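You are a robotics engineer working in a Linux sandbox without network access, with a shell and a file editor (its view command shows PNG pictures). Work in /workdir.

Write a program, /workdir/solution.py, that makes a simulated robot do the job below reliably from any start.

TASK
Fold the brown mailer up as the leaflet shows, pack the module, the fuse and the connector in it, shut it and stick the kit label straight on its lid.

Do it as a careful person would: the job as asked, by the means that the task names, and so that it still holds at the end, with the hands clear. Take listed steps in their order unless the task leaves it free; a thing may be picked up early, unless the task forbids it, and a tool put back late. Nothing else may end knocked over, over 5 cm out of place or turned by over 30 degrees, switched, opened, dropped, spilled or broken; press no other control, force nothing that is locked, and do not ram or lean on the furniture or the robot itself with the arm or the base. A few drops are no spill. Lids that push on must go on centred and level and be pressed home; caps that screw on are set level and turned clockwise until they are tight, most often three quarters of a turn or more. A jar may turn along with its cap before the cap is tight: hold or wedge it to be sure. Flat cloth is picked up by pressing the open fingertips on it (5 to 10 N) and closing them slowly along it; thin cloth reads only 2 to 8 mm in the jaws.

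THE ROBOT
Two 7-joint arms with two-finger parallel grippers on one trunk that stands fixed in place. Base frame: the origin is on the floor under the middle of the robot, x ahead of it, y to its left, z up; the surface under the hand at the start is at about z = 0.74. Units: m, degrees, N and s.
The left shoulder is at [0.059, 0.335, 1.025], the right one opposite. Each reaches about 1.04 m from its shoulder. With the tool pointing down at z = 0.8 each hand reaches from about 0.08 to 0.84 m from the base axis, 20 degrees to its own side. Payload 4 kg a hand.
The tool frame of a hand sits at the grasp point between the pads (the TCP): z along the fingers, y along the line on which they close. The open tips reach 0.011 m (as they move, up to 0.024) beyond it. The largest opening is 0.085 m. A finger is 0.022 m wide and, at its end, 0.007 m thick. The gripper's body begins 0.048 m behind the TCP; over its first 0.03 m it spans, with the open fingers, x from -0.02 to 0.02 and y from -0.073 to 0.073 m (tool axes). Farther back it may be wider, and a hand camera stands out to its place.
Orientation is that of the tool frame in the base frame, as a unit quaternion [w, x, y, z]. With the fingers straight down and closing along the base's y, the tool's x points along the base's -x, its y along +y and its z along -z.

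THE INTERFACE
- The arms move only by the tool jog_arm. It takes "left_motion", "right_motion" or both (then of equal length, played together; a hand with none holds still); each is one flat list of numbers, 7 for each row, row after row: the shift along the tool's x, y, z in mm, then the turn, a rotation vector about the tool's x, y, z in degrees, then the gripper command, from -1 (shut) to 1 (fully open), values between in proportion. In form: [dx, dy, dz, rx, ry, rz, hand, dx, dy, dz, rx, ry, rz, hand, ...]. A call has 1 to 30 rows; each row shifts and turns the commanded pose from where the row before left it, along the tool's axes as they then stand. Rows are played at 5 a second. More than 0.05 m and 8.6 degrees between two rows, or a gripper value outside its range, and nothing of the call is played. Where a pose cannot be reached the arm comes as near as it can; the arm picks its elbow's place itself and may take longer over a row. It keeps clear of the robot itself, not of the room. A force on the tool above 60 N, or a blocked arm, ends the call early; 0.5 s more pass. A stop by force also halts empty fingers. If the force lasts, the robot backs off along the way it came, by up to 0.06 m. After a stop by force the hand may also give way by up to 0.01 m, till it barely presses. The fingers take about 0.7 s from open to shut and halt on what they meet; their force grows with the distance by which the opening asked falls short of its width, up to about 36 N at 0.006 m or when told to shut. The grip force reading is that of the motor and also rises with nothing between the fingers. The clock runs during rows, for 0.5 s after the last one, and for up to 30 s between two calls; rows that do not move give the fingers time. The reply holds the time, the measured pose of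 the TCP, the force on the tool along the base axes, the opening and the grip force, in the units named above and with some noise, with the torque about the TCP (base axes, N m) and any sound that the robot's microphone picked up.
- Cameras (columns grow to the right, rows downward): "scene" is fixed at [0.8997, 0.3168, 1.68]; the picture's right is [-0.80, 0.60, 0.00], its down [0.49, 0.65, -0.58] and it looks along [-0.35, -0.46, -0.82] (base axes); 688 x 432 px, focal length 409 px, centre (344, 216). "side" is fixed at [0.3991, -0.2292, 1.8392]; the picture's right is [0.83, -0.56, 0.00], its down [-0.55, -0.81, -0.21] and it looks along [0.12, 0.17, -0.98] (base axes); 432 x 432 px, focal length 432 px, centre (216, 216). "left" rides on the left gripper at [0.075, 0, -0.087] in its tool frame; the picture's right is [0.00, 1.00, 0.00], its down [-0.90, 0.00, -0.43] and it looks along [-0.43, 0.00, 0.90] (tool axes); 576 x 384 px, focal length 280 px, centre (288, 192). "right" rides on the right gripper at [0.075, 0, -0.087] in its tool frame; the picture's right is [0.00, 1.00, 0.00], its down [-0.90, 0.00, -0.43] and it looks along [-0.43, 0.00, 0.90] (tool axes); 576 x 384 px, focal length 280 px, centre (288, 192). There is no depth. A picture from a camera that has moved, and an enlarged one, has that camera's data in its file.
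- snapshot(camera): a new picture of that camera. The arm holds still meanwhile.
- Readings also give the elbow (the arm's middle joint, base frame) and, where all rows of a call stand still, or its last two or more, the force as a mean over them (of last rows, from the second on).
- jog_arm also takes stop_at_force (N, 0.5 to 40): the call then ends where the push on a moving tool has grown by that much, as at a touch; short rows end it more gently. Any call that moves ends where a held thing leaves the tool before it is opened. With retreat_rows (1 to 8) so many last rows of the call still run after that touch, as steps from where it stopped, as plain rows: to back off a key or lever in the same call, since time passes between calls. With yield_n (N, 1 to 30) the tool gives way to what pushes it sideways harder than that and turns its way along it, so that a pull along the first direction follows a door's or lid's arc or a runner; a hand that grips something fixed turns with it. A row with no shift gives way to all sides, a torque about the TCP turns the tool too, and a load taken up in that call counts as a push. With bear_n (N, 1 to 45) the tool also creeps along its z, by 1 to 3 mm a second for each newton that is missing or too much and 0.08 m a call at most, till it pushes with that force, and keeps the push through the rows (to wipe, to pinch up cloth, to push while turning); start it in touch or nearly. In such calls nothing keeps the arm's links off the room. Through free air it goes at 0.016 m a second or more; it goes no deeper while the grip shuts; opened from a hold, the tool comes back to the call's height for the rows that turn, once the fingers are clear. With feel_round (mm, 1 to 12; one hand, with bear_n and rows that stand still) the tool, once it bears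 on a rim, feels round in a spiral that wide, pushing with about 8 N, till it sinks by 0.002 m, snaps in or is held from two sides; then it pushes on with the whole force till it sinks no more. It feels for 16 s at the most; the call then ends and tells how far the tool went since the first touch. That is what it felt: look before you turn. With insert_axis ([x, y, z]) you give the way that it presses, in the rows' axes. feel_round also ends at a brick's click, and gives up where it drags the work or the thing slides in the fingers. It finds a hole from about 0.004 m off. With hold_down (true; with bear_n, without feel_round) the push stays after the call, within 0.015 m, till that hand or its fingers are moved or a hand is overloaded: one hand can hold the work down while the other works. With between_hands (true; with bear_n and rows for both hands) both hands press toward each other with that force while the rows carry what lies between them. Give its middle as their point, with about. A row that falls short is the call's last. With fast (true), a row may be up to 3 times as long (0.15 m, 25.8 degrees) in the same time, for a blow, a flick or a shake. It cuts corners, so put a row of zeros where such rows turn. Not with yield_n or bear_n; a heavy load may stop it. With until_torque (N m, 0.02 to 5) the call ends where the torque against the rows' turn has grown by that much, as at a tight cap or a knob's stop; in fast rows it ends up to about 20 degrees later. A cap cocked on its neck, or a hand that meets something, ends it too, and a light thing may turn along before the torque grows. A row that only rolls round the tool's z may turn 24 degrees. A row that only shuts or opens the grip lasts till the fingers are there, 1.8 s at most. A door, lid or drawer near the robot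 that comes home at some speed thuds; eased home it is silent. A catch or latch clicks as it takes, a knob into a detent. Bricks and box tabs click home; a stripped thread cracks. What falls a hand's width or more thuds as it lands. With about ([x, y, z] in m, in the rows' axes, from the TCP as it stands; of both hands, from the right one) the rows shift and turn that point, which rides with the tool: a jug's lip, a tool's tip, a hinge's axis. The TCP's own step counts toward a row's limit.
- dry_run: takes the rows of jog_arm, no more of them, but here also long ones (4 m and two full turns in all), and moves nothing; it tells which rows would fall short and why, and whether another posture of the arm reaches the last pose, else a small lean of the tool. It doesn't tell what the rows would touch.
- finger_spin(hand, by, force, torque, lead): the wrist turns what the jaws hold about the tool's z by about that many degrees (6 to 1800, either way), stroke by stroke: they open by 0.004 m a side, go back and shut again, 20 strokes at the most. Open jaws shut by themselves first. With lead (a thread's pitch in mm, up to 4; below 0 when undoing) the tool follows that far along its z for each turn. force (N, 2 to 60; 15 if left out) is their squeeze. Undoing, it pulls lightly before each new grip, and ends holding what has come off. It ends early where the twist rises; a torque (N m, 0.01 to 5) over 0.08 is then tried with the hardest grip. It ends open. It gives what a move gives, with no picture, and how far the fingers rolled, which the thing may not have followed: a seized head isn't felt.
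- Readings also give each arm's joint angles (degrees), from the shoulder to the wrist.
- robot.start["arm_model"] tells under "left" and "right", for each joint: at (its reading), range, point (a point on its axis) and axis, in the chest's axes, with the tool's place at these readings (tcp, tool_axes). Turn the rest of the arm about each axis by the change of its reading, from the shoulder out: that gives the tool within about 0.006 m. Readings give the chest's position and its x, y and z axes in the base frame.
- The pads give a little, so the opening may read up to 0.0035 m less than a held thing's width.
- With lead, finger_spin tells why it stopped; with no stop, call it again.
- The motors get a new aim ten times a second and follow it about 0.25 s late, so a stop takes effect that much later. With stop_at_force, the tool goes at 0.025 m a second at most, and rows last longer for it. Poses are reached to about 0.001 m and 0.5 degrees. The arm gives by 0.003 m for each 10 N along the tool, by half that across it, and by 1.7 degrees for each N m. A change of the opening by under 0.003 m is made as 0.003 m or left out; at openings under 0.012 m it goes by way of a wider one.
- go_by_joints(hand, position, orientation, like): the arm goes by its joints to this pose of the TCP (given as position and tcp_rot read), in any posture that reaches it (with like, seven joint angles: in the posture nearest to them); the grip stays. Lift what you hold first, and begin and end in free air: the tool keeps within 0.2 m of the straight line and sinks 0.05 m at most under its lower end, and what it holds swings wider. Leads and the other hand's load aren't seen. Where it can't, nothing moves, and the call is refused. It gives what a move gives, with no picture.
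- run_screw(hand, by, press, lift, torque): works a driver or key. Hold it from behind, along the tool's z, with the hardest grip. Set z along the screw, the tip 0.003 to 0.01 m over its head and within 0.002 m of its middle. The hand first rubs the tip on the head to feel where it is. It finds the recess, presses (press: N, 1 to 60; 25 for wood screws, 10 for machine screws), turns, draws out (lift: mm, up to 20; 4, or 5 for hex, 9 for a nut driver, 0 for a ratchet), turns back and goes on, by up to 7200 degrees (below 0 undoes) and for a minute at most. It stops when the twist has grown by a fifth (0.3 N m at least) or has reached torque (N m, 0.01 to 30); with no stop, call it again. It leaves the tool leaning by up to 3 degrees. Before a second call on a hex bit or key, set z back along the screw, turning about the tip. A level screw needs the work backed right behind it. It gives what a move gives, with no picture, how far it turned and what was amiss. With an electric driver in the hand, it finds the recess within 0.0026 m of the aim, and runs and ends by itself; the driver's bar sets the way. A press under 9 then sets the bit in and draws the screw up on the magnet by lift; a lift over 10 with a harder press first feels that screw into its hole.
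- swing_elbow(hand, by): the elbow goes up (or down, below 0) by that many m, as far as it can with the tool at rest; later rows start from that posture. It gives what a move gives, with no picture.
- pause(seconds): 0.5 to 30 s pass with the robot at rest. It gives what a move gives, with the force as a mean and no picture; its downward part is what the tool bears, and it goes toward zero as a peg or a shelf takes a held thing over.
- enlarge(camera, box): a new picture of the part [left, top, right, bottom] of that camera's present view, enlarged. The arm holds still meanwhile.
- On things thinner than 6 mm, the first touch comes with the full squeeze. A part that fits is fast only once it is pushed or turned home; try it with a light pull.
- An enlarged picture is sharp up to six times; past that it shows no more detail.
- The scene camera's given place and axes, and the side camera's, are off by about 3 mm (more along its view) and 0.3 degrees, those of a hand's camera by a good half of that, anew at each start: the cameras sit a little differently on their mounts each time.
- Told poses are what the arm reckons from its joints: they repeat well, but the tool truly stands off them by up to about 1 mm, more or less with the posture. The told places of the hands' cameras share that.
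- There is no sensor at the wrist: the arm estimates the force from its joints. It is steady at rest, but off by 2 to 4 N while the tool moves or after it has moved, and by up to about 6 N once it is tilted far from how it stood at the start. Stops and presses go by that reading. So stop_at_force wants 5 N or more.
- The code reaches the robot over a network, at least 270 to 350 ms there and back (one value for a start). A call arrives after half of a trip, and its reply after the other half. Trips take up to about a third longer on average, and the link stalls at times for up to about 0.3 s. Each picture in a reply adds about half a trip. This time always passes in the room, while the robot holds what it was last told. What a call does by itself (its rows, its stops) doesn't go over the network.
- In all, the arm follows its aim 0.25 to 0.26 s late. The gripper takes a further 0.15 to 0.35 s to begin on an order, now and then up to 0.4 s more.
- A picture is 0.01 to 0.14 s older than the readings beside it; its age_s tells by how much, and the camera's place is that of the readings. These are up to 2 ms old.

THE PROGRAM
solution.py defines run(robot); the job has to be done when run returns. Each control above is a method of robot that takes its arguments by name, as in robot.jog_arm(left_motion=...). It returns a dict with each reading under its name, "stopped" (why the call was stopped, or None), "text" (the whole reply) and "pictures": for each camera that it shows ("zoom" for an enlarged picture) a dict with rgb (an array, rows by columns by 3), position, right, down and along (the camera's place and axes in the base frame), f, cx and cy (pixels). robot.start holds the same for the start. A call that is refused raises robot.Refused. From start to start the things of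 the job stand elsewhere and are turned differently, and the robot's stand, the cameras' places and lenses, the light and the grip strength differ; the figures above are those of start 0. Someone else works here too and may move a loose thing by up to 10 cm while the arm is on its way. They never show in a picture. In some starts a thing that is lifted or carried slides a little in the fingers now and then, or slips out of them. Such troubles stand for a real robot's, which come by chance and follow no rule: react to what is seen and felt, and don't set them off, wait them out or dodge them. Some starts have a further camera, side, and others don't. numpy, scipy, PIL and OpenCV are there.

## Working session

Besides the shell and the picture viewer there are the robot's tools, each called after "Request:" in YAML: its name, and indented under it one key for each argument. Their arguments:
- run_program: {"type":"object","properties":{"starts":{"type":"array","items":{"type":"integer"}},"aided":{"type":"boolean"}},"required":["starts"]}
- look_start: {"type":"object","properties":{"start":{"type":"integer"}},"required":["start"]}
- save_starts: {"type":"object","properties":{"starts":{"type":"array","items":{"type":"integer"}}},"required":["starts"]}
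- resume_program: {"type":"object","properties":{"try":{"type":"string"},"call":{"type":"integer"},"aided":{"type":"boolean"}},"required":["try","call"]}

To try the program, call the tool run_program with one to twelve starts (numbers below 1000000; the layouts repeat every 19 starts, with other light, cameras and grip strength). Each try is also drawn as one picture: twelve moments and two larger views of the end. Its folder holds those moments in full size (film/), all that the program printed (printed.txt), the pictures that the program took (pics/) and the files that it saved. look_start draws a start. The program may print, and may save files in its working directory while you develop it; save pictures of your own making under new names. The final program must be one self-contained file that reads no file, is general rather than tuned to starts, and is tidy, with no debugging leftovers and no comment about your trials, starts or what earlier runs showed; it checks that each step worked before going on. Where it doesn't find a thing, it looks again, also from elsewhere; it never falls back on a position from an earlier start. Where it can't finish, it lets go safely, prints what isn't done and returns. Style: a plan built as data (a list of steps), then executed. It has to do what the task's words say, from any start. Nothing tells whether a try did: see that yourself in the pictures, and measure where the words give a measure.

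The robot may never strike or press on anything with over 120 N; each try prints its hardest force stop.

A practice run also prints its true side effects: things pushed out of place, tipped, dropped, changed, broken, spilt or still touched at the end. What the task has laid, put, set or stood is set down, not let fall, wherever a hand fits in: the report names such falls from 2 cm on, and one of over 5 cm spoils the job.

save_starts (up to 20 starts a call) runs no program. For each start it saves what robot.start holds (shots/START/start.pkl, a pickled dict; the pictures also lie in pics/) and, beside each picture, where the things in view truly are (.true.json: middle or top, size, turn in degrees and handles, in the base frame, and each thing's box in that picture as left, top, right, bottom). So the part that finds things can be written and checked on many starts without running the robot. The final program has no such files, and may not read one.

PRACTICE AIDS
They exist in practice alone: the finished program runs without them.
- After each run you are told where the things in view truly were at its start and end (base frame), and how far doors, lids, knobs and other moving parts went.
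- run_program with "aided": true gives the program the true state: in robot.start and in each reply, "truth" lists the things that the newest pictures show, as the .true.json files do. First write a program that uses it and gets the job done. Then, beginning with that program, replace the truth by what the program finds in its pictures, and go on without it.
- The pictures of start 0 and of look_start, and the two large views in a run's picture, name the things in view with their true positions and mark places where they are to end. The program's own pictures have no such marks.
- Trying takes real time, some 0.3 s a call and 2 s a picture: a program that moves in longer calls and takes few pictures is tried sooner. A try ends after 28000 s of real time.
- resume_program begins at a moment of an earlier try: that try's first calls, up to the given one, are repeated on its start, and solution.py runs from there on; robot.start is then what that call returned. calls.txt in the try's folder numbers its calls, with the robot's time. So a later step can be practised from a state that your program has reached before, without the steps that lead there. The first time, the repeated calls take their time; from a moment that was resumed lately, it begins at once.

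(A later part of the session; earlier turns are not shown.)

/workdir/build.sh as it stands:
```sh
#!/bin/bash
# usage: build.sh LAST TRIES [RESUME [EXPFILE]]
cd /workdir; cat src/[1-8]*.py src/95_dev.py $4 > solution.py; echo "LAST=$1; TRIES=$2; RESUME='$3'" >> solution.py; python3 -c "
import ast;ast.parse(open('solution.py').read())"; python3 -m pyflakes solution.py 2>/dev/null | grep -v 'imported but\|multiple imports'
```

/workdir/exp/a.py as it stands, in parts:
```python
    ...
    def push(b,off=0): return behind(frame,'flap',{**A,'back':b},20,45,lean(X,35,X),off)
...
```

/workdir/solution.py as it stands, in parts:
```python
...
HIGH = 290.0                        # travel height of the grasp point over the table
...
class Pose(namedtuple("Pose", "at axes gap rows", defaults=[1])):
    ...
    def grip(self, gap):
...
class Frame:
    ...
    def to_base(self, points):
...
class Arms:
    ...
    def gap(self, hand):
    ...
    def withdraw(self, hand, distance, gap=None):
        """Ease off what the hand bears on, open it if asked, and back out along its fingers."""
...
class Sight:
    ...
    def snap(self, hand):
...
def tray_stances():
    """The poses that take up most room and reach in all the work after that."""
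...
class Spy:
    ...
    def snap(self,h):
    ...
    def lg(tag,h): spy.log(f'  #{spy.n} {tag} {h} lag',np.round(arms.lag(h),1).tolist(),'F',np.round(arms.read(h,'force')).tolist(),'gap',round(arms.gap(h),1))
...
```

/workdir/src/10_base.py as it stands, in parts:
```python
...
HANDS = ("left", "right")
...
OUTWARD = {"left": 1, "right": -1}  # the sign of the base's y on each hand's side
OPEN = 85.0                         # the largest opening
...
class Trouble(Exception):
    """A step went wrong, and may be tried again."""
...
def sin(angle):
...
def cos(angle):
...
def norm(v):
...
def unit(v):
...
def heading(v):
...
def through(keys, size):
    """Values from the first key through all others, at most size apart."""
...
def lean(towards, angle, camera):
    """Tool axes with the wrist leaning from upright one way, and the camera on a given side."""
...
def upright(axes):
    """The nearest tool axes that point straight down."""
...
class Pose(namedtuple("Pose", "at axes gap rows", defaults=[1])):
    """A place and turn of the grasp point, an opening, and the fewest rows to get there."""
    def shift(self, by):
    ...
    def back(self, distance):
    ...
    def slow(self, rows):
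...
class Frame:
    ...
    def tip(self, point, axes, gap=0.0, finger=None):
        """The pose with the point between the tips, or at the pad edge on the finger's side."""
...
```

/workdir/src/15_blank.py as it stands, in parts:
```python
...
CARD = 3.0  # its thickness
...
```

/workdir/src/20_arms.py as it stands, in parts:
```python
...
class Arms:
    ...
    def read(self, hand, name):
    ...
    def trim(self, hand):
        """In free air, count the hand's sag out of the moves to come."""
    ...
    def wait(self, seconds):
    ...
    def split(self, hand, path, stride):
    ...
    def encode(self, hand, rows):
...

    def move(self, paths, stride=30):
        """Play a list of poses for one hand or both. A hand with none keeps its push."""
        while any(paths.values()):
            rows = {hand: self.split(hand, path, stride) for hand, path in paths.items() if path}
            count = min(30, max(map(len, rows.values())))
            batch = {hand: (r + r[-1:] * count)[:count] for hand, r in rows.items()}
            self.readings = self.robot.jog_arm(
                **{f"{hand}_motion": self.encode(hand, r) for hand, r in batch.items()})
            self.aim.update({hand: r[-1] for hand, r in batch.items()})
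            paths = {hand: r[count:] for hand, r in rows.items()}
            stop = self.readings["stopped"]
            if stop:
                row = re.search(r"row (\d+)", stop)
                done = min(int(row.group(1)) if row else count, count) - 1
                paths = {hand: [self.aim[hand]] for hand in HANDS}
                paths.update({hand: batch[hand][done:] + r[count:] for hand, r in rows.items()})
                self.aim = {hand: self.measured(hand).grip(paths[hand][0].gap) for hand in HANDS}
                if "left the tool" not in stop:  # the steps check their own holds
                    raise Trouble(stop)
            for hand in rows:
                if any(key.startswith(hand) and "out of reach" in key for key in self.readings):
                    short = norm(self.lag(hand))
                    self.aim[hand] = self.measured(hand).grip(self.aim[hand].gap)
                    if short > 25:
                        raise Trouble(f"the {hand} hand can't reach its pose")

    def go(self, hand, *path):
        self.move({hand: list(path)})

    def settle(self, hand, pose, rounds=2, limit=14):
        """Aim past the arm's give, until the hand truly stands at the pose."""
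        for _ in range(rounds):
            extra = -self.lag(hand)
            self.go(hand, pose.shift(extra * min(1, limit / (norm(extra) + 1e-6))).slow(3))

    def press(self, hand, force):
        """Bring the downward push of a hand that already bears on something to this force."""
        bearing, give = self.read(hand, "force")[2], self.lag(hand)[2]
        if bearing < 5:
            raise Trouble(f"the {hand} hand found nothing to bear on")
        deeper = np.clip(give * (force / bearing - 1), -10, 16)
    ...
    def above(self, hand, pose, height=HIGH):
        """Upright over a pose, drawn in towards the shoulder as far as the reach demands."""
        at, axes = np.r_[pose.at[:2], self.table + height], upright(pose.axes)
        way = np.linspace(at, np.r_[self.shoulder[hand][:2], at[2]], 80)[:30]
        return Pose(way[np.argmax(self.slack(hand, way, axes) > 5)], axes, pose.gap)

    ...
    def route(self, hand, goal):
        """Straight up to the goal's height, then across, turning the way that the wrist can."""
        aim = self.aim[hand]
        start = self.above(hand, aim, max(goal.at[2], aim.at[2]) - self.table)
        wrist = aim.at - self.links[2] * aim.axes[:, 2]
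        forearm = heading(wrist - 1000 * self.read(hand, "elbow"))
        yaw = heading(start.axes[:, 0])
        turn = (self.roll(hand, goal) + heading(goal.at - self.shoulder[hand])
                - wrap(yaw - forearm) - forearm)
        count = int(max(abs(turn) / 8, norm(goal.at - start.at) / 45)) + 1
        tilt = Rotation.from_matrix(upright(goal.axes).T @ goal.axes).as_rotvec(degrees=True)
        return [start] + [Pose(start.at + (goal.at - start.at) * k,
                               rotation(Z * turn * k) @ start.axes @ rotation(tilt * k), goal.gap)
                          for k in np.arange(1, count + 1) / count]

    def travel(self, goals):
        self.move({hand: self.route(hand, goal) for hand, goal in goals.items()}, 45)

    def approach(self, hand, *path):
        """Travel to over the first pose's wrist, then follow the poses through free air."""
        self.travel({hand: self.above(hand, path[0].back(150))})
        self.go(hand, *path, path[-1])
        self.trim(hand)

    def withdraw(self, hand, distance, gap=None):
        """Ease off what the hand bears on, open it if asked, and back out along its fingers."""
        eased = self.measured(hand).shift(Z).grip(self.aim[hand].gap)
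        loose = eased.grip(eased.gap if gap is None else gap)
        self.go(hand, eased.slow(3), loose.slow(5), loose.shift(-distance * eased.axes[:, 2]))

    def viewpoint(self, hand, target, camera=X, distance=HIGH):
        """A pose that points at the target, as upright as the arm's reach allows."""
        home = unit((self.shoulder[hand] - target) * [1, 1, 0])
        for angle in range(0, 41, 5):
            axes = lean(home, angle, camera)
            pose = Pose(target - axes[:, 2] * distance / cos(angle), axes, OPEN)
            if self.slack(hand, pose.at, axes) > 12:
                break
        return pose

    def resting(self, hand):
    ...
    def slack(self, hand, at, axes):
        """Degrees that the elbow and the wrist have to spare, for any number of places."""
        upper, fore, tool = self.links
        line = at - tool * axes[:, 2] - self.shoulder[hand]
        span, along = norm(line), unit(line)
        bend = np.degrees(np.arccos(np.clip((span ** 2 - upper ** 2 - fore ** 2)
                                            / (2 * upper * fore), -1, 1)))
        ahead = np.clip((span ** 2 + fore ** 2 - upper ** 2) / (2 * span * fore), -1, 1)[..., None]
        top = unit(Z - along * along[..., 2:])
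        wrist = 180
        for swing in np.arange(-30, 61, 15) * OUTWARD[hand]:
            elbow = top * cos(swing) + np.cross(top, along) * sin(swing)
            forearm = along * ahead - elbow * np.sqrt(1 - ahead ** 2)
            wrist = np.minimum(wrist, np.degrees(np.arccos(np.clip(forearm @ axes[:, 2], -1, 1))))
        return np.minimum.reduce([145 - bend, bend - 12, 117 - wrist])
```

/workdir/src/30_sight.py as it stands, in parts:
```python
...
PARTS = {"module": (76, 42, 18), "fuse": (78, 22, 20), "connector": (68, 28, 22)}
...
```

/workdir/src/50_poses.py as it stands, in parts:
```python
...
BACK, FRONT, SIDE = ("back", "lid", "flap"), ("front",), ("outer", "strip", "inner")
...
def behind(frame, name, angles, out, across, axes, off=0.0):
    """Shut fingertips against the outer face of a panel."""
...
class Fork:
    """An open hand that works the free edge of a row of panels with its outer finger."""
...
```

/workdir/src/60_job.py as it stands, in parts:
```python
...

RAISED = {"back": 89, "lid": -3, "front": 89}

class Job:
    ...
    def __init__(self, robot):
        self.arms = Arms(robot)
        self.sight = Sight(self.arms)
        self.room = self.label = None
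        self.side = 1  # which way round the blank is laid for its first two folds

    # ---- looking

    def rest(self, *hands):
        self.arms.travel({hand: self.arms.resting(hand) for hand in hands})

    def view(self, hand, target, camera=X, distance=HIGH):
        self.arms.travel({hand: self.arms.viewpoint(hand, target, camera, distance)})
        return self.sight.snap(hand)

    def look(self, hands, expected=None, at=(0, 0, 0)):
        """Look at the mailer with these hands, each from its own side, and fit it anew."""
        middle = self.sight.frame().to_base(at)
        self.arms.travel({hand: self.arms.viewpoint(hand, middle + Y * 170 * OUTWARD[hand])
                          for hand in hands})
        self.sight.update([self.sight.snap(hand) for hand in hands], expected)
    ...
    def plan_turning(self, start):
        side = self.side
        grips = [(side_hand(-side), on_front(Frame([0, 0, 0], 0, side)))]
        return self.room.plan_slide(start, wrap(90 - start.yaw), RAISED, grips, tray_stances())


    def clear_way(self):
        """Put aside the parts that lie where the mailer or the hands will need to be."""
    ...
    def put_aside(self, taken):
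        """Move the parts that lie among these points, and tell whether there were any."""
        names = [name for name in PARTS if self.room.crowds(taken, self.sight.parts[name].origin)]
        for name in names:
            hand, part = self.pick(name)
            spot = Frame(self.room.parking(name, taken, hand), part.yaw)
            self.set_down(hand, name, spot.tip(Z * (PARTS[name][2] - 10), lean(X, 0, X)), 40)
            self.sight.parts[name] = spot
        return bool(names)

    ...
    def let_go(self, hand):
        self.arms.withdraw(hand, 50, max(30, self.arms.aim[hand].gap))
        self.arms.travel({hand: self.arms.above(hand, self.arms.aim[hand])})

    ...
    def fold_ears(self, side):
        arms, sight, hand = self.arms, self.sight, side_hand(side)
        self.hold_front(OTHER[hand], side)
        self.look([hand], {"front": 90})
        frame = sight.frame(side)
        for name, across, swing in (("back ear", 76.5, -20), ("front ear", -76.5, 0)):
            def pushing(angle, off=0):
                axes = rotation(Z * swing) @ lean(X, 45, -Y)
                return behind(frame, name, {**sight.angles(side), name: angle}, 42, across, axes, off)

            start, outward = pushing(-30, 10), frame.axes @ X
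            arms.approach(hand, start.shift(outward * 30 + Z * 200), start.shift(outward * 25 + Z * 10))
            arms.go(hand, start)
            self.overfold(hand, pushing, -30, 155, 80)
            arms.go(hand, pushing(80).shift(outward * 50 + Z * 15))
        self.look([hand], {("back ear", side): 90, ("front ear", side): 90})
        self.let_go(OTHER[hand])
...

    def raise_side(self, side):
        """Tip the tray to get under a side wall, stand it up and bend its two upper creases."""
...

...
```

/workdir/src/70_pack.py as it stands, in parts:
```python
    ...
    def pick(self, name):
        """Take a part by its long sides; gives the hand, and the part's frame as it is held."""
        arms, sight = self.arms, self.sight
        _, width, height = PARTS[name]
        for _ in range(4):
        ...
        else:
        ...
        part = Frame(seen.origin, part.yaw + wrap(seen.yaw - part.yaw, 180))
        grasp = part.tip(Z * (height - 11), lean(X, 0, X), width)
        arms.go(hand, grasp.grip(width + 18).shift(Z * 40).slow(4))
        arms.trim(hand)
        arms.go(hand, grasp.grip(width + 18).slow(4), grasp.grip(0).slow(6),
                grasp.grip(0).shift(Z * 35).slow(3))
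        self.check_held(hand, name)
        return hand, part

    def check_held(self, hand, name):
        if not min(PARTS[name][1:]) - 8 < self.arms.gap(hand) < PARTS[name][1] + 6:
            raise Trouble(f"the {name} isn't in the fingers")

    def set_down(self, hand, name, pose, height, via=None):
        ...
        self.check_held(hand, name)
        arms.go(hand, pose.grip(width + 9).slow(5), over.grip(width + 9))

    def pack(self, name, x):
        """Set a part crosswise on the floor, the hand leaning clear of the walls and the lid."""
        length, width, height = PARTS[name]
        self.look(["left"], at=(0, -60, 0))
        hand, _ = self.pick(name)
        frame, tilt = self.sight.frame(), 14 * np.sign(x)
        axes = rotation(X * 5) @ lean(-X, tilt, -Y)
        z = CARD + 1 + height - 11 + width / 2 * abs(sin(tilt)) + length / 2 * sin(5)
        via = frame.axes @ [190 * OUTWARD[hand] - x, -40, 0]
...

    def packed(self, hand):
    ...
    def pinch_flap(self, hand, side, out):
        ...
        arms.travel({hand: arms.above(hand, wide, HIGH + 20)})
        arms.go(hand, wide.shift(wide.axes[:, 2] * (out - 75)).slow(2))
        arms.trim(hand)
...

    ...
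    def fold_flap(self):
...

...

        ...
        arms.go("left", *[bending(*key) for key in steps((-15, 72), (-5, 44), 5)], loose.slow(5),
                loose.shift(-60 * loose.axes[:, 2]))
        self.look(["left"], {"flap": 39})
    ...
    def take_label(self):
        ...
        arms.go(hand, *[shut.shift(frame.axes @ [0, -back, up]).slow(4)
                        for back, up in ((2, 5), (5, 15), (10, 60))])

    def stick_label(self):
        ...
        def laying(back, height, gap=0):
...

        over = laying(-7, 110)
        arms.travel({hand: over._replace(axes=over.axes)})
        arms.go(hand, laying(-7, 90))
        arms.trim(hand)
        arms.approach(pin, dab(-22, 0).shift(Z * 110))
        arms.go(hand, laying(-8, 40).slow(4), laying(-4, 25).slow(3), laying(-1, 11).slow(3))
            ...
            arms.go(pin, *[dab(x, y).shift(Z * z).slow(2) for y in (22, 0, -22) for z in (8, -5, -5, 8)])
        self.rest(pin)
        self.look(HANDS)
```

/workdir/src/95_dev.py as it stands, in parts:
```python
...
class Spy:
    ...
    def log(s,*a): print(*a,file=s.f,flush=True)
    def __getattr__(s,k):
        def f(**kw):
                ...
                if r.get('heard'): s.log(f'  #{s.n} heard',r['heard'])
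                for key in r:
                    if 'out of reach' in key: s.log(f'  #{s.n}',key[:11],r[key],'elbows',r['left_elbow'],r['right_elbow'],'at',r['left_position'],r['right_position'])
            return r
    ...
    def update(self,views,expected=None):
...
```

View /workdir/tmp/o.png

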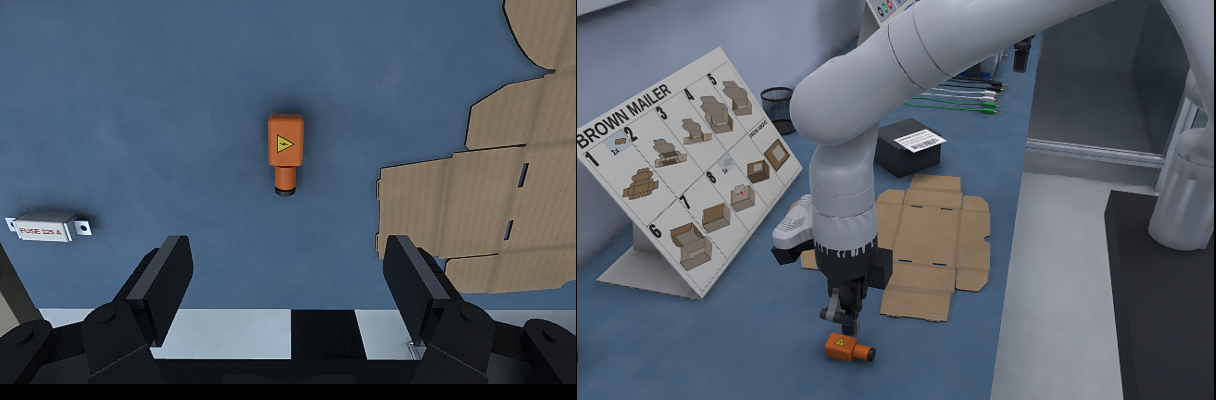

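```bash
cd /workdir && python3 - <<'E'
s=open('src/20_arms.py').read()
a=s.index("    def move(self, paths"); b=s.index("    def go(self")
s=s[:a]+'''    def move(self, paths, stride=30):
        """Play a list of poses for one hand or both. A hand with none keeps its push."""
        shortfalls = 0
        while any(paths.values()):
            rows = {hand: self.split(hand, path, stride) for hand, path in paths.items() if path}
            count = min(30, max(map(len, rows.values())))
            batch = {hand: (r + r[-1:] * count)[:count] for hand, r in rows.items()}
            self.readings = self.robot.jog_arm(
                **{f"{hand}_motion": self.encode(hand, r) for hand, r in batch.items()})
            stop = self.readings["stopped"]
            short = {hand: text for hand in rows for key, text in self.readings.items()
                     if key.startswith(hand) and "out of reach" in key}
            ended = re.findall(r"row (\\d+)", " ".join([stop or "", *short.values()]))
            played = min(map(int, ended), default=count)
            self.aim.update({hand: r[played - 1] for hand, r in batch.items()})
            paths = {hand: r[played:] for hand, r in rows.items()}
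            for hand in HANDS if stop else short:
                if stop:
                    paths[hand] = [self.aim[hand]] + paths.get(hand, [])
                self.trim(hand)
            if stop and "left the tool" not in stop:  # the steps check their own holds
                raise Trouble(stop)
            for hand in short:
                shortfalls += 1
                if shortfalls > 5:
                    raise Trouble(f"the {hand} hand can't reach its pose")
                self.lift_elbow(hand, 5)

    def swing(self, hand, wrist):
        """The ways up and outward in which the elbow can stand off the line to this wrist."""
        along = unit(wrist - self.shoulder[hand])
        top = unit(Z - along * along[..., 2:])
        return along, top, np.cross(top, along) * OUTWARD[hand]

    def lift_elbow(self, hand, allowed):
        """Bring up an elbow that has wandered, so that it stays clear of trunk and other arm."""
        _, top, outward = self.swing(hand, self.aim[hand].back(self.links[2]).at)
        elbow = 1000 * self.read(hand, "elbow") - self.shoulder[hand]
        if not -allowed < heading(np.array([elbow @ top, elbow @ outward])) < allowed + 25:
            self.readings = self.robot.swing_elbow(hand=hand, by=0.3)

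'''+s[b:]
s=s.replace('''        """Upright over a pose, drawn in towards the shoulder as far as the reach demands."""
        at, axes = np.r_[pose.at[:2], self.table + height], upright(pose.axes)''','''        """Upright over a pose's wrist, drawn in towards the shoulder as the reach demands."""
        at, axes = np.r_[pose.back(150).at[:2], self.table + height], upright(pose.axes)''')
s=s.replace("self.travel({hand: self.above(hand, path[0].back(150))})","self.travel({hand: self.above(hand, path[0])})").replace("over the first pose's wrist, then","over the first pose, then")
s=s.replace('''for hand, goal in goals.items()}, 45)
''','''for hand, goal in goals.items()}, 45)
        for hand in goals:
            self.lift_elbow(hand, 15)
''')
s=s.replace("wrist = aim.at - self.links[2] * aim.axes[:, 2]","wrist = aim.back(self.links[2]).at")
s=s.replace("loose.shift(-distance * eased.axes[:, 2]))","loose.back(distance))")
a=s.index("        line = at - tool")
s=s[:a]+'''        wrist = at - tool * axes[:, 2]
        span, (along, top, outward) = norm(wrist - self.shoulder[hand]), self.swing(hand, wrist)
        bend = np.degrees(np.arccos(np.clip((span ** 2 - upper ** 2 - fore ** 2)
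                                            / (2 * upper * fore), -1, 1)))
        ahead = np.clip((span ** 2 + fore ** 2 - upper ** 2) / (2 * span * fore), -1, 1)[..., None]
        forearms = [along * ahead - (top * cos(a) + outward * sin(a)) * np.sqrt(1 - ahead ** 2)
                    for a in range(-30, 61, 15)]
        kink = np.degrees(np.arccos(np.clip((forearms @ axes[:, 2]).max(0), -1, 1)))
        return np.minimum.reduce([145 - bend, bend - 12, 117 - kink])
'''
s=s.replace("        for angle in range(0, 41, 5):\n","        for angle in sorted(range(-30, 41, 5), key=abs)[:-2] + [0]:\n") if 0 else s
s=s.replace('''        for angle in range(0, 41, 5):
            axes = lean(home, angle, camera)
            pose = Pose(target - axes[:, 2] * distance / cos(angle), axes, OPEN)
            if self.slack(hand, pose.at, axes) > 12:
                break
        return pose
''','''        poses = [Pose(target, lean(home, angle, camera), OPEN).back(distance / cos(angle))
                 for angle in sorted(range(-25, 41, 5), key=abs)]
        return max(poses, key=lambda pose: min(12, self.slack(hand, pose.at, pose.axes)))
''')
open('src/20_arms.py','w').write(s)

s=open('src/60_job.py').read()
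s=s.replace('''    def raise_side(self, side):''','''    def right_back(self, hand, side):
        """Push the back wall upright by the flap, so that its ears stand no higher than the rim."""
        frame, angles = self.sight.frame(side), self.sight.angles()

        def pushing(angle, off=0):
            return behind(frame, "flap", {**angles, "back": angle}, 30, 45, lean(X, 35, X), off)

        start, end = pushing(angles["back"], 35), 100 - angles["lid"] - 3
        self.arms.approach(hand, start.shift(Z * 50), start)
        self.arms.go(hand, *[pushing(angle) for angle in through([angles["back"], end], 4)])
        self.arms.wait(4)
        self.arms.go(hand, pushing(88).slow(4), pushing(88, 25), pushing(88, 25).back(50))
        self.look([hand], {"back": 88, "lid": 0})

    def raise_side(self, side):''')
s=s.replace('''        self.look([hand], {"front": 90})
        fork = Fork(sight.frame(side), SIDE, -6)''','''        self.look([hand], {"front": 90})
        if sight.state["back"] < 85:
            self.right_back(hand, side)
        fork = Fork(sight.frame(side), SIDE, -6)''')
s=s.replace('''        self.look([hand], {"front": 90})
        frame = sight.frame(side)
        now =''','''        self.look([hand], {"front": 90})
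        if sight.state["back"] < 84:
            self.right_back(hand, side)
        frame = sight.frame(side)
        now =''')
s=s.replace("spot.tip(Z * (PARTS[name][2] - 10), lean(X, 0, X))","spot.tip(Z * (GRASP + 1), lean(X, 0, X))")
s=s.replace('RAISED = {','GRASP = 6  # how far over its bottom the fingertips take a part\nRAISED = {')
open('src/60_job.py','w').write(s)
s=open('src/70_pack.py').read()
s=s.replace("part.tip(Z * (height - 11), ","part.tip(Z * GRASP, ").replace("_, width, height = PARTS[name]","width = PARTS[name][1]")
s=s.replace("length, width, height = PARTS[name]","length, width, _ = PARTS[name]").replace("z = CARD + 1 + height - 11 +","z = CARD + 1 + GRASP +")
s=s.replace("wide.shift(wide.axes[:, 2] * (out - 75))","wide.back(75 - out)").replace("loose.shift(-60 * loose.axes[:, 2])","loose.back(60)")
open('src/70_pack.py','w').write(s)
s=open('src/95_dev.py').read()
s=s.replace("                for key in r:\n","                if k=='swing_elbow': s.log(f'  #{s.n} swing',kw['hand'],np.round(100*np.array(r[kw['hand']+'_elbow'])).astype(int).tolist())\n                for key in r:\n")
open('src/95_dev.py','w').write(s)
E
cat > src/85_recover.py <<'E'
E
rm src/85_recover.py; ./build.sh 20 1 069_start12/state8.pkl
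```

```text
(no output)
```

Request:
resume_program:
  try: "069_start12"
  call: 189
  aided: true

```text
start 12: the program ran to its end; ended at 1263 s after 275 calls; force stops 0; side effects: none; picture: runs/074_start12/film.png
truly, at the start (base frame, m): brown mailer middle [0.342, 0.019, 0.741], turned -81.0 degrees; module middle [0.39, 0.364, 0.749], turned -174.0 degrees; brown mailer inside top [0.346, 0.02, 0.743], turned -81.0 degrees; fuse middle [0.551, 0.325, 0.75], turned 159.0 degrees; connector middle [0.47, 0.302, 0.751], turned -73.0 degrees; kit label middle [0.293, -0.362, 0.815], turned -51.0 degrees; brown mailer right outer wall middle [0.361, -0.099, 0.741], turned to -0.0 degrees (shut 90.0, open 0.0); brown mailer right back ear middle [0.443, -0.078, 0.741], turned to 0.0 degrees (shut 90.0, open 0.0); brown mailer back wall middle [0.427, 0.033, 0.741], turned to -0.0 degrees (shut 90.0, open 0.0); brown mailer right wall top middle [0.366, -0.131, 0.741], turned to 0.0 degrees (shut 90.0, open 0.0); brown mailer right front ear middle [0.277, -0.105, 0.741], turned to -0.0 degrees (shut 90.0, open 0.0); brown mailer front wall middle [0.258, 0.006, 0.741], turned to 0.0 degrees (shut 90.0, open 0.0); brown mailer right inner wall middle [0.371, -0.162, 0.741], turned to 0.0 degrees (shut 90.0, open 0.0); masking tape middle [0.797, 0.385, 0.752], turned -82.0 degrees; brown mailer right lid wing middle [0.526, -0.053, 0.741], turned to 0.0 degrees (shut 90.0, open 0.0); brown mailer lid middle [0.509, 0.046, 0.741], turned to -0.0 degrees (shut 90.0, open 0.0)
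truly, at the end (base frame, m): brown mailer middle [0.488, 0.006, 0.741], turned 91.0 degrees; module middle [0.486, 0.005, 0.752], turned -180.0 degrees; brown mailer inside top [0.484, 0.006, 0.743], turned 91.0 degrees; fuse middle [0.486, -0.048, 0.753], turned -178.0 degrees; connector middle [0.49, 0.061, 0.754], turned -1.0 degrees; kit label middle [0.484, 0.008, 0.799], turned -90.0 degrees; brown mailer right wall top middle [0.488, 0.094, 0.8], turned to 88.6 degrees (shut 90.0, open 0.0); brown mailer left wall top middle [0.489, -0.081, 0.799], turned to 92.5 degrees (shut 90.0, open 0.0); brown mailer right lid wing middle [0.487, 0.084, 0.776], turned to 93.5 degrees (shut 90.0, open 0.0); brown mailer left lid wing middle [0.489, -0.072, 0.776], turned to 94.0 degrees (shut 90.0, open 0.0); brown mailer left outer wall middle [0.489, -0.085, 0.771], turned to 89.5 degrees (shut 90.0, open 0.0); brown mailer right outer wall middle [0.488, 0.097, 0.771], turned to 89.5 degrees (shut 90.0, open 0.0); brown mailer right inner wall middle [0.488, 0.09, 0.771], turned to 90.7 degrees (shut 90.0, open 0.0); brown mailer left inner wall middle [0.489, -0.078, 0.771], turned to 86.8 degrees (shut 90.0, open 0.0); brown mailer left back ear middle [0.458, -0.082, 0.769], turned to 89.5 degrees (shut 90.0, open 0.0); brown mailer right back ear middle [0.457, 0.094, 0.769], turned to 89.5 degrees (shut 90.0, open 0.0)
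truly, parts that move: brown mailer right outer wall turns from 90 (shut) to 0 (open) degrees: -0 at the start, -0 to 90.5 on the way, 89.5 at the end; brown mailer right back ear turns from 90 (shut) to 0 (open) degrees: 0 at the start, 0 to 95.1 on the way, 89.5 at the end; brown mailer back wall turns from 90 (shut) to 0 (open) degrees: -0 at the start, -0 to 92.4 on the way, 91.2 at the end; brown mailer right wall top turns from 90 (shut) to 0 (open) degrees: 0 at the start, 0 to 98.3 on the way, 88.6 at the end; brown mailer right front ear turns from 90 (shut) to 0 (open) degrees: -0 at the start, -0 to 90.2 on the way, 89.5 at the end; brown mailer front wall turns from 90 (shut) to 0 (open) degrees: 0 at the start, 0 to 92.4 on the way, 89.3 at the end; brown mailer right inner wall turns from 90 (shut) to 0 (open) degrees: 0 at the start, 0 to 109.1 on the way, 90.7 at the end; brown mailer right lid wing turns from 90 (shut) to 0 (open) degrees: 0 at the start, -3.7 to 157.1 on the way, 93.5 at the end
```

```bash
cd /workdir && cat runs/074_start12/log.txt | cut -c1-260
```

```text
== 8 raise the first side wall #190 t=522 [22, 7, 132] [16, -19, 141]
  #193 swing left [25, 17, 136]
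  #193 left hand o row 1 elbows [0.2451, 0.166, 1.365] [0.093, -0.31, 1.4439] at [0.5359, 0.0521, 1.0308] [0.3798, -0.3815, 1.0283]
  #194 l (472,-4,90) err -0.4 -0.8 -0.1 mis 0 be-93/? be+96/94 fe-90/? fe+90/90 B75/75 T-4/1 F89/90 L-3/-3
  #196 swing left [26, 20, 137]
  #196 left hand o row 1 elbows [0.2591, 0.2042, 1.3741] [0.093, -0.31, 1.4439] at [0.5323, 0.0517, 1.0307] [0.3798, -0.3816, 1.0283]
  #201 swing right [18, -26, 142]
  #201 right hand  row 1 elbows [0.3221, 0.162, 1.3079] [0.1818, -0.2648, 1.422] at [0.5297, 0.0508, 0.7878] [0.4717, -0.1748, 1.0301]
  #202 r (473,-5,90) err -1.2 -0.8 0.2 mis 0 be-93/? be+96/94 fe-90/91 fe+90/90 B75/75 T-3/? F90/90 L-3/-3
  #209 r (474,-5,90) err -0.2 -0.7 0.2 mis 0 be-93/? be+96/94 fe-90/91 fe+90/89 B88/88 T-1/? F90/90 L2/0
  #220 r (473,-5,90) err -0.8 -0.8 0.3 mis 0 be-93/? be+97/94 fe-90/91 fe+90/89 i-11/? o-52/? s-52/? B85/84 T-2/? F90/90 L-1/-1
== 9 raise the other side wall #222 t=612 [25, 21, 138] [18, -24, 142]
  #225 swing right [24, -16, 137]
  #225 right hand  row 1 elbows [0.0821, 0.3471, 1.445] [0.236, -0.165, 1.3701] at [0.3778, 0.38, 1.0294] [0.5302, -0.0601, 1.0299]
  #226 r (475,-3,90) err 0.5 0.9 0.2 mis 0 be-93/91 be+97/? fe-90/91 fe+90/? i-10/13 o-52/51 s-51/50 B84/? T-1/1 F91/90 L-0/-1
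  #228 swing right [25, -19, 137]
  #228 right hand  row 1 elbows [0.0821, 0.3471, 1.445] [0.246, -0.186, 1.3741] at [0.3778, 0.38, 1.0294] [0.5309, -0.0589, 1.0299]
  #233 l (475,-4,91) err -1.4 -0.4 0.5 mis 1 be-93/91 be+97/? fe-90/91 fe+90/89 i-11/13 o-51/51 s-53/50 B84/84 T-1/? F90/90 L1/-1
  #240 l (476,-3,90) err -1.2 0.9 0.5 mis 0 be-93/91 be+97/? fe-90/91 fe+90/89 i-12/13 o-50/51 s-53/50 B86/88 T-2/? F90/90 L4/0
  #251 l (476,-4,90) err -1.3 -0.1 -0.6 mis 0 be-94/91 be+97/? fe-90/91 fe+90/90 i-12/13 i+10/? o-50/51 o+52/? s-53/50 s+50/? B83/84 T-2/? F90/90 L2/-1
== 10 roll in the first side wall #253 t=702 [20, 29, 142] [25, -18, 137]
  #256 r (478,-3,91) err 0.5 1.1 -0.4 mis 0 be-94/91 be+97/? fe-90/91 fe+90/? i-11/13 i+11/10 o-51/? o+51/? s-52/50 s+51/? B83/? T-0/1 F91/90 L2/-1
  #262 l (477,-3,91) err -1.4 -0.2 -0.4 mis 0 be-94/91 be+97/? fe-90/91 fe+90/90 i-11/13 i+10/? o-50/51 o+51/? s-53/50 s+50/? B82/84 T-1/? F90/90 L2/-1
  #269 l (478,-3,91) err -1.8 -0.5 -0.3 mis 0 be-94/91 be+97/? fe-90/91 fe+90/90 i-12/13 i+10/? o-50/51 o+51/? s-53/50 s+50/? B85/87 T-1/? F90/90 L5/0
  #277 heard click, click
  #279 l (478,-3,91) err -1.6 -0.8 -0.2 mis 0 be-95/91 be+97/? fe-90/91 fe+90/90 i-12/13 i+90/? o-50/50 o+91/? s-53/50 s+90/? B85/88 T-1/? F90/91 L5/-0
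== 11 roll in the other side wall #281 t=784 [18, 24, 142] [25, -19, 137]
  #284 swing left [25, 18, 137]
  #284 left hand o row 1 elbows [0.2451, 0.178, 1.37] [0.0861, -0.339, 1.4448] at [0.5339, 0.0535, 1.0307] [0.3804, -0.3803, 1.0296]
  #285 l (478,-3,91) err -1.7 -1.4 -0.3 mis 0 be-95/? fe-90/? i-12/? o-49/? s-54/? B86/? T-1/1 F90/91 L4/-0
  #291 r (479,-3,91) err -1.1 0.4 0.1 TILT 1 mis 0 be-95/? fe-90/91 i-12/? o-51/? s-54/? B87/88 T-0/? F90/91 L3/-1
  #295 STOP stopped in row 21 (right hand): the held thing left the tool; the commanded pose is now the measured one
  #298 heard click, click
  #302 r (479,-3,91) err -1.5 0.1 0.0 mis 0 be-95/? fe-90/90 i-90/? o-92/? s-90/? B88/89 T0/? F90/90 L1/-1
== 12 pack the module #304 t=849 [25, 18, 137] [19, -25, 142]
  #306 l (478,-3,90) err -1.9 -0.6 -0.2 mis 22 B89/? T0/1 F90/? L0/-1
  #319 l (478,-2,90) err -2.4 -0.3 0.1 mis 0 B89/? T-1/1 F90/90 L0/-1
== 13 pack the fuse #319 t=885 [28, 17, 135] [9, -33, 145]
  #321 l (478,-2,90) err -2.1 -0.3 -0.2 mis 4 B89/? T-1/1 F90/90 L1/-1
  #334 l (477,-2,90) err -2.6 -0.2 0.1 mis 0 B89/? T-2/1 F90/90 L1/-1
== 14 pack the connector #334 t=916 [27, 17, 135] [9, -33, 145]
  #336 l (478,-2,90) err -1.7 0.0 -0.1 mis 6 B89/? T-2/1 F90/90 L1/-1
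  #344 swing left [29, 15, 133]
  #344 left hand o row 1 elbows [0.288, 0.1498, 1.3292] [0.089, -0.327, 1.4451] at [0.5193, 0.1826, 0.8545] [0.3792, -0.3807, 1.0299]
  #350 l (478,-2,90) err -2.5 -0.8 0.2 mis 0 B89/? T-3/1 F90/90 L1/-1
== 15 fold the lid's first wing #350 t=951 [26, 14, 135] [9, -33, 145]
  #353 r (479,-2,90) err -1.5 -0.7 0.4 mis 0 B89/89 T-0/1 F88/90 L1/-1
  #355 swing right [16, -20, 141]
  #355 right hand  row 1 elbows [0.0881, 0.3261, 1.445] [0.159, -0.198, 1.412] at [0.3797, 0.3806, 1.0291] [0.4195, -0.0286, 1.0504]
  #371 swing left [18, 24, 142]
  #371 left hand o row 1 elbows [0.182, 0.2401, 1.417] [0.1919, -0.271, 1.42] at [0.479, 0.1686, 1.0295] [0.4791, -0.171, 1.0299]
  #373 lr (479,-1,90) err -1.4 -0.6 0.0 mis 0 w+95/94 B90/? T-2/-0 F90/? L0/-1
== 16 fold the lid's other wing #373 t=1009 [18, 24, 142] [19, -27, 142]
  #376 l (479,-0,90) err -1.3 -0.4 -0.3 mis 0 w+95/94 B91/90 T-3/-0 F89/? L-1/-1
  #378 swing left [15, 19, 141]
  #378 left hand o row 1 elbows [0.15, 0.1851, 1.4091] [0.0889, -0.332, 1.445] at [0.4175, 0.0254, 1.0492] [0.3812, -0.3786, 1.0303]
  #395 lr (483,-0,91) err -1.8 -0.4 0.5 mis 0 w-98/94 w+96/94 B92/? T-2/-1 F90/? L-3/-2
== 17 fold the flap #395 t=1064 [19, 26, 142] [18, -25, 142]
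  #398 r (484,-1,91) err -1.4 -0.5 0.8 mis 0 w-98/94 w+96/94 B93/91 T-1/-1 F89/? L-4/-2
  #400 swing right [19, -26, 142]
  #400 right hand  row 1 elbows [0.0882, 0.3301, 1.4451] [0.186, -0.2601, 1.42] at [0.3795, 0.3799, 1.0304] [0.488, -0.2355, 1.0294]
  #405 l (483,-1,91) err -2.2 -1.1 0.5 mis 0 w-97/94 w+96/? B93/91 T-2/-1 F90/90 L-5/-2
  #409 left hand o row 17 (row 17: joint 6 at its end (1 is at the shoulder); short by 0.002 m and 4.0 degrees) elbows [0.4269, 0.2102, 1.1911] [0.3278, -0.26, 1.3419] at [0.4246, 0.0228, 0.9273] [0.4863, -0.098, 0.8064]
  #411 left hand o row 13 (row 13: joint 6 at its end (1 is at the shoulder); short by 0.003 m and 0.0 degrees) elbows [0.4078, 0.218, 1.234] [0.3279, -0.2609, 1.342] at [0.4696, 0.0248, 0.9818] [0.4865, -0.0983, 0.8059]
  #413 l (482,1,91) err -2.0 0.4 0.0 mis 0 w-96/94 w+96/? B92/89 T36/36 F89/90 L-7/-4
== 18 shut the lid #415 t=1121 [25, 37, 140] [18, -24, 142]
  #418 r (482,2,92) err -1.5 -0.0 0.7 mis 0 w-97/94 w+96/94 B92/89 T37/36 F88/? L-7/-4
  #424 l (482,2,91) err -2.4 -0.4 -0.2 mis 0 w-96/94 w+96/? B93/89 T37/36 F87/90 L-7/-4
  #436 lr (483,3,91) err -2.0 -0.2 0.4 mis 0 w-96/94 w+96/94 B93/? T92/? F88/? L90/?
== 19 take the label #436 t=1179 [25, 38, 140] [19, -26, 142]
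== 20 stick the label on the lid #446 t=1203 [8, 38, 144] [35, -56, 123]
  #448 l (483,3,91) err -2.4 -0.1 0.4 mis 0 w-96/94 w+96/94 B92/? T92/? F89/89 L90/91
  #464 lr (487,6,91) err -1.0 0.3 -0.4 mis 0 w-96/94 w+96/94 B92/? T92/? F90/? L90/?
== end #464 t=1262
```

View /workdir/runs/074_start12/film.png

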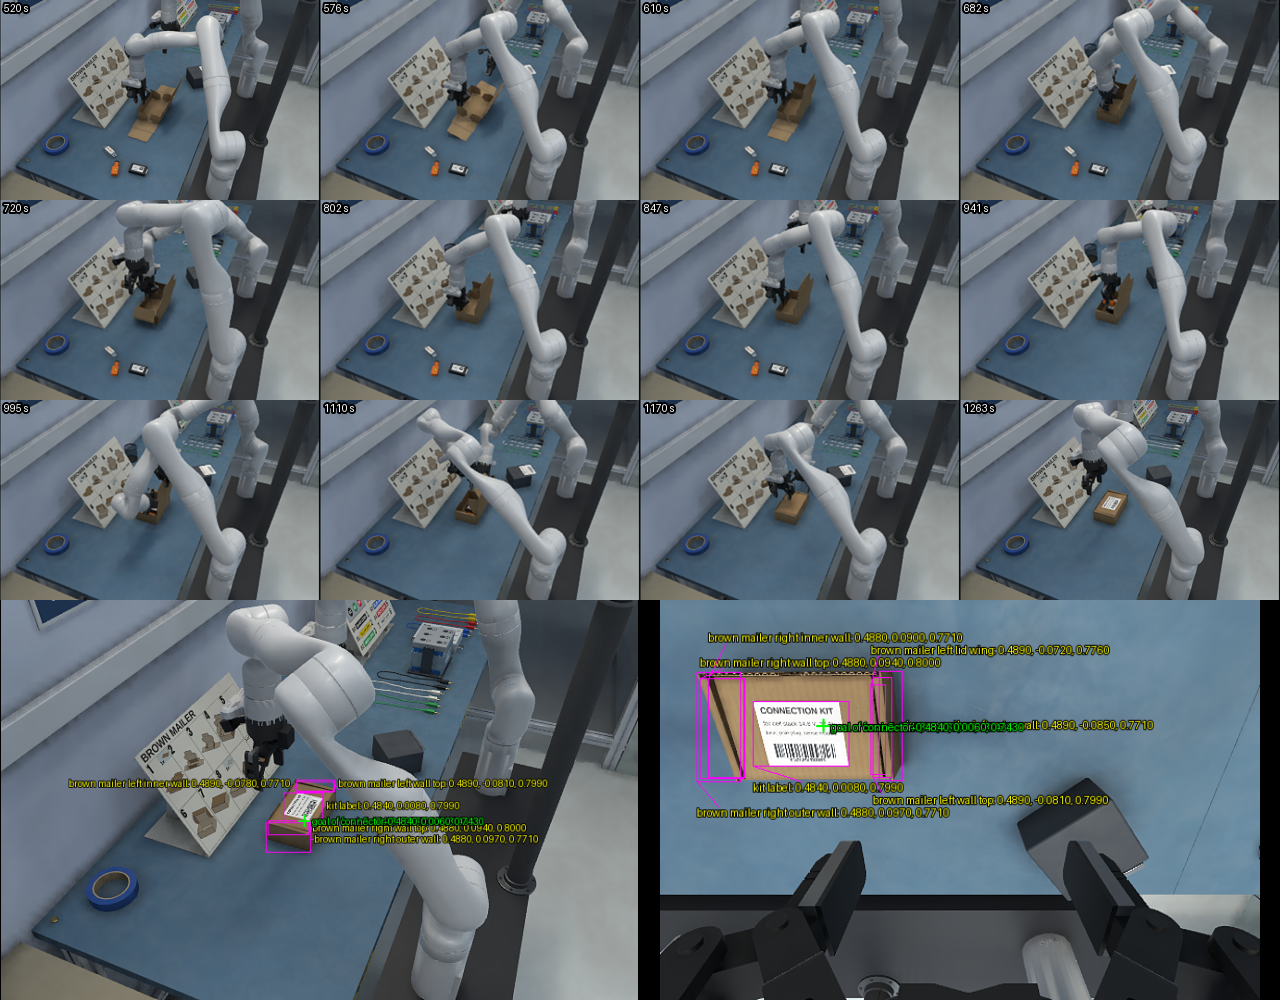

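```bash
cd /workdir && python3 - <<'E'
s=open('src/60_job.py').read()
s=s.replace('''        self.side = 1  # which way round the blank is laid for its first two folds
''','''        self.side = 1      # which way round the blank is laid for its first two folds
        self.grasp = None  # the hand, swing and tilt with which the label is taken
        self.way_back = {}  # for a hand that carries something, the poses that put it back

    def recover(self):
        """Put back what is carried, let go of the mailer and get both hands up."""
        arms = self.arms
        for hand in sorted(HANDS, key=lambda hand: 1.2 < arms.gap(hand) < 7):
            poses = self.way_back.pop(hand, None)
            if poses:
                arms.go(hand, arms.aim[hand].shift(Z * max(0, poses[0].at[2] - arms.aim[hand].at[2])))
                arms.go(hand, *poses)
            if arms.aim[hand].at[2] < arms.table + HIGH - 30:
                self.let_go(hand)
        self.rest(*HANDS)
''')
s=s.replace('''        if sight.state["back"] < 85:
            self.right_back(hand, side)
''','''        self.right_back(hand, side)
''').replace('''        if sight.state["back"] < 84:
            self.right_back(hand, side)
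''','''        self.right_back(hand, side)
''')
s=s.replace('''        frame, angles = self.sight.frame(side), self.sight.angles()

        def pushing(angle, off=0):
            return behind(frame, "flap"''','''        frame, angles = self.sight.frame(side), self.sight.angles()
        if angles["back"] + 0.7 * angles["lid"] > 84.5:
            return

        def pushing(angle, off=0):
            return behind(frame, "flap"''').replace('100 - angles["lid"] - 3','97 - angles["lid"]')
s=s.replace("self.arms.withdraw(hand, 50, max(30, self.arms.aim[hand].gap))","self.arms.withdraw(hand, 50, max(30, self.arms.aim[hand].gap))")
s=s.replace("grips, tray_stances())\n\n\n","grips, tray_stances())\n\n")
open('src/60_job.py','w').write(s)

s=open('src/70_pack.py').read()
s=s.replace('''        arms.go(hand, grasp.grip(width + 18).slow(4), grasp.grip(0).slow(6),
                grasp.grip(0).shift(Z * 35).slow(3))
        self.check_held(hand, name)
        return hand, part
''','''        shut, loose = grasp.grip(0), grasp.grip(width + 18)
        arms.go(hand, loose.slow(4), shut.slow(6))
        self.way_back[hand] = [shut.shift(Z * 110), shut.shift(Z * 15), shut.shift(Z).slow(3),
                               loose.slow(5)]
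        arms.go(hand, shut.shift(Z * 15).slow(3), shut.shift(Z * 35).slow(2))
        self.check_held(hand, name)
        return hand, part
''')
s=s.replace('''PARTS[name][1] + 6:
''','''PARTS[name][1] + 6:
            del self.way_back[hand]
''')
s=s.replace('''        arms.go(hand, pose.grip(width + 9).slow(5), over.grip(width + 9))
''','''        del self.way_back[hand]
        arms.go(hand, pose.grip(width + 9).slow(5), over.grip(width + 9))
''')
s=s.replace('''        self.look(["left"], at=(0, -60, 0))
        hand, _ = self.pick(name)
''','''        if name in self.packed("left"):
            return
        hand, _ = self.pick(name)
''')
s=s.replace('''        over = laying(-7, 110)
        arms.travel({hand: over._replace(axes=over.axes)})
        arms.go(hand, laying(-7, 90))
        arms.trim(hand)
''','''        arms.go(hand, laying(-7, 140), laying(-7, 90))
        arms.trim(hand)
        self.view(pin, frame.to_base(-X * 110), distance=HIGH - 59); sight.snap(hand)
''')
s=s.replace('''((2, 5), (5, 15), (10, 60))])
''','''((2, 5), (5, 15), (10, 60), (10, 120))])
        sight.snap(hand); self.lg('label',hand)
''')
s=s.replace('''        self.rest(pin)
        self.look(HANDS)
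''','''        self.rest(pin)
        self.look(HANDS)
        self.view(pin, frame.origin, distance=160)
''')
open('src/70_pack.py','w').write(s)
E
./build.sh 20 3 ''; grep -n "def recover" -A16 solution.py | head -20
```

```text
936:    def recover(self):
937-        """Put back what is carried, let go of the mailer and get both hands up."""
938-        arms = self.arms
939-        for hand in sorted(HANDS, key=lambda hand: 1.2 < arms.gap(hand) < 7):
940-            poses = self.way_back.pop(hand, None)
941-            if poses:
942-                arms.go(hand, arms.aim[hand].shift(Z * max(0, poses[0].at[2] - arms.aim[hand].at[2])))
943-                arms.go(hand, *poses)
944-            if arms.aim[hand].at[2] < arms.table + HIGH - 30:
945-                self.let_go(hand)
946-        self.rest(*HANDS)
947-
948-    # ---- looking
949-
950-    def rest(self, *hands):
951-        self.arms.travel({hand: self.arms.resting(hand) for hand in hands})
952-
```

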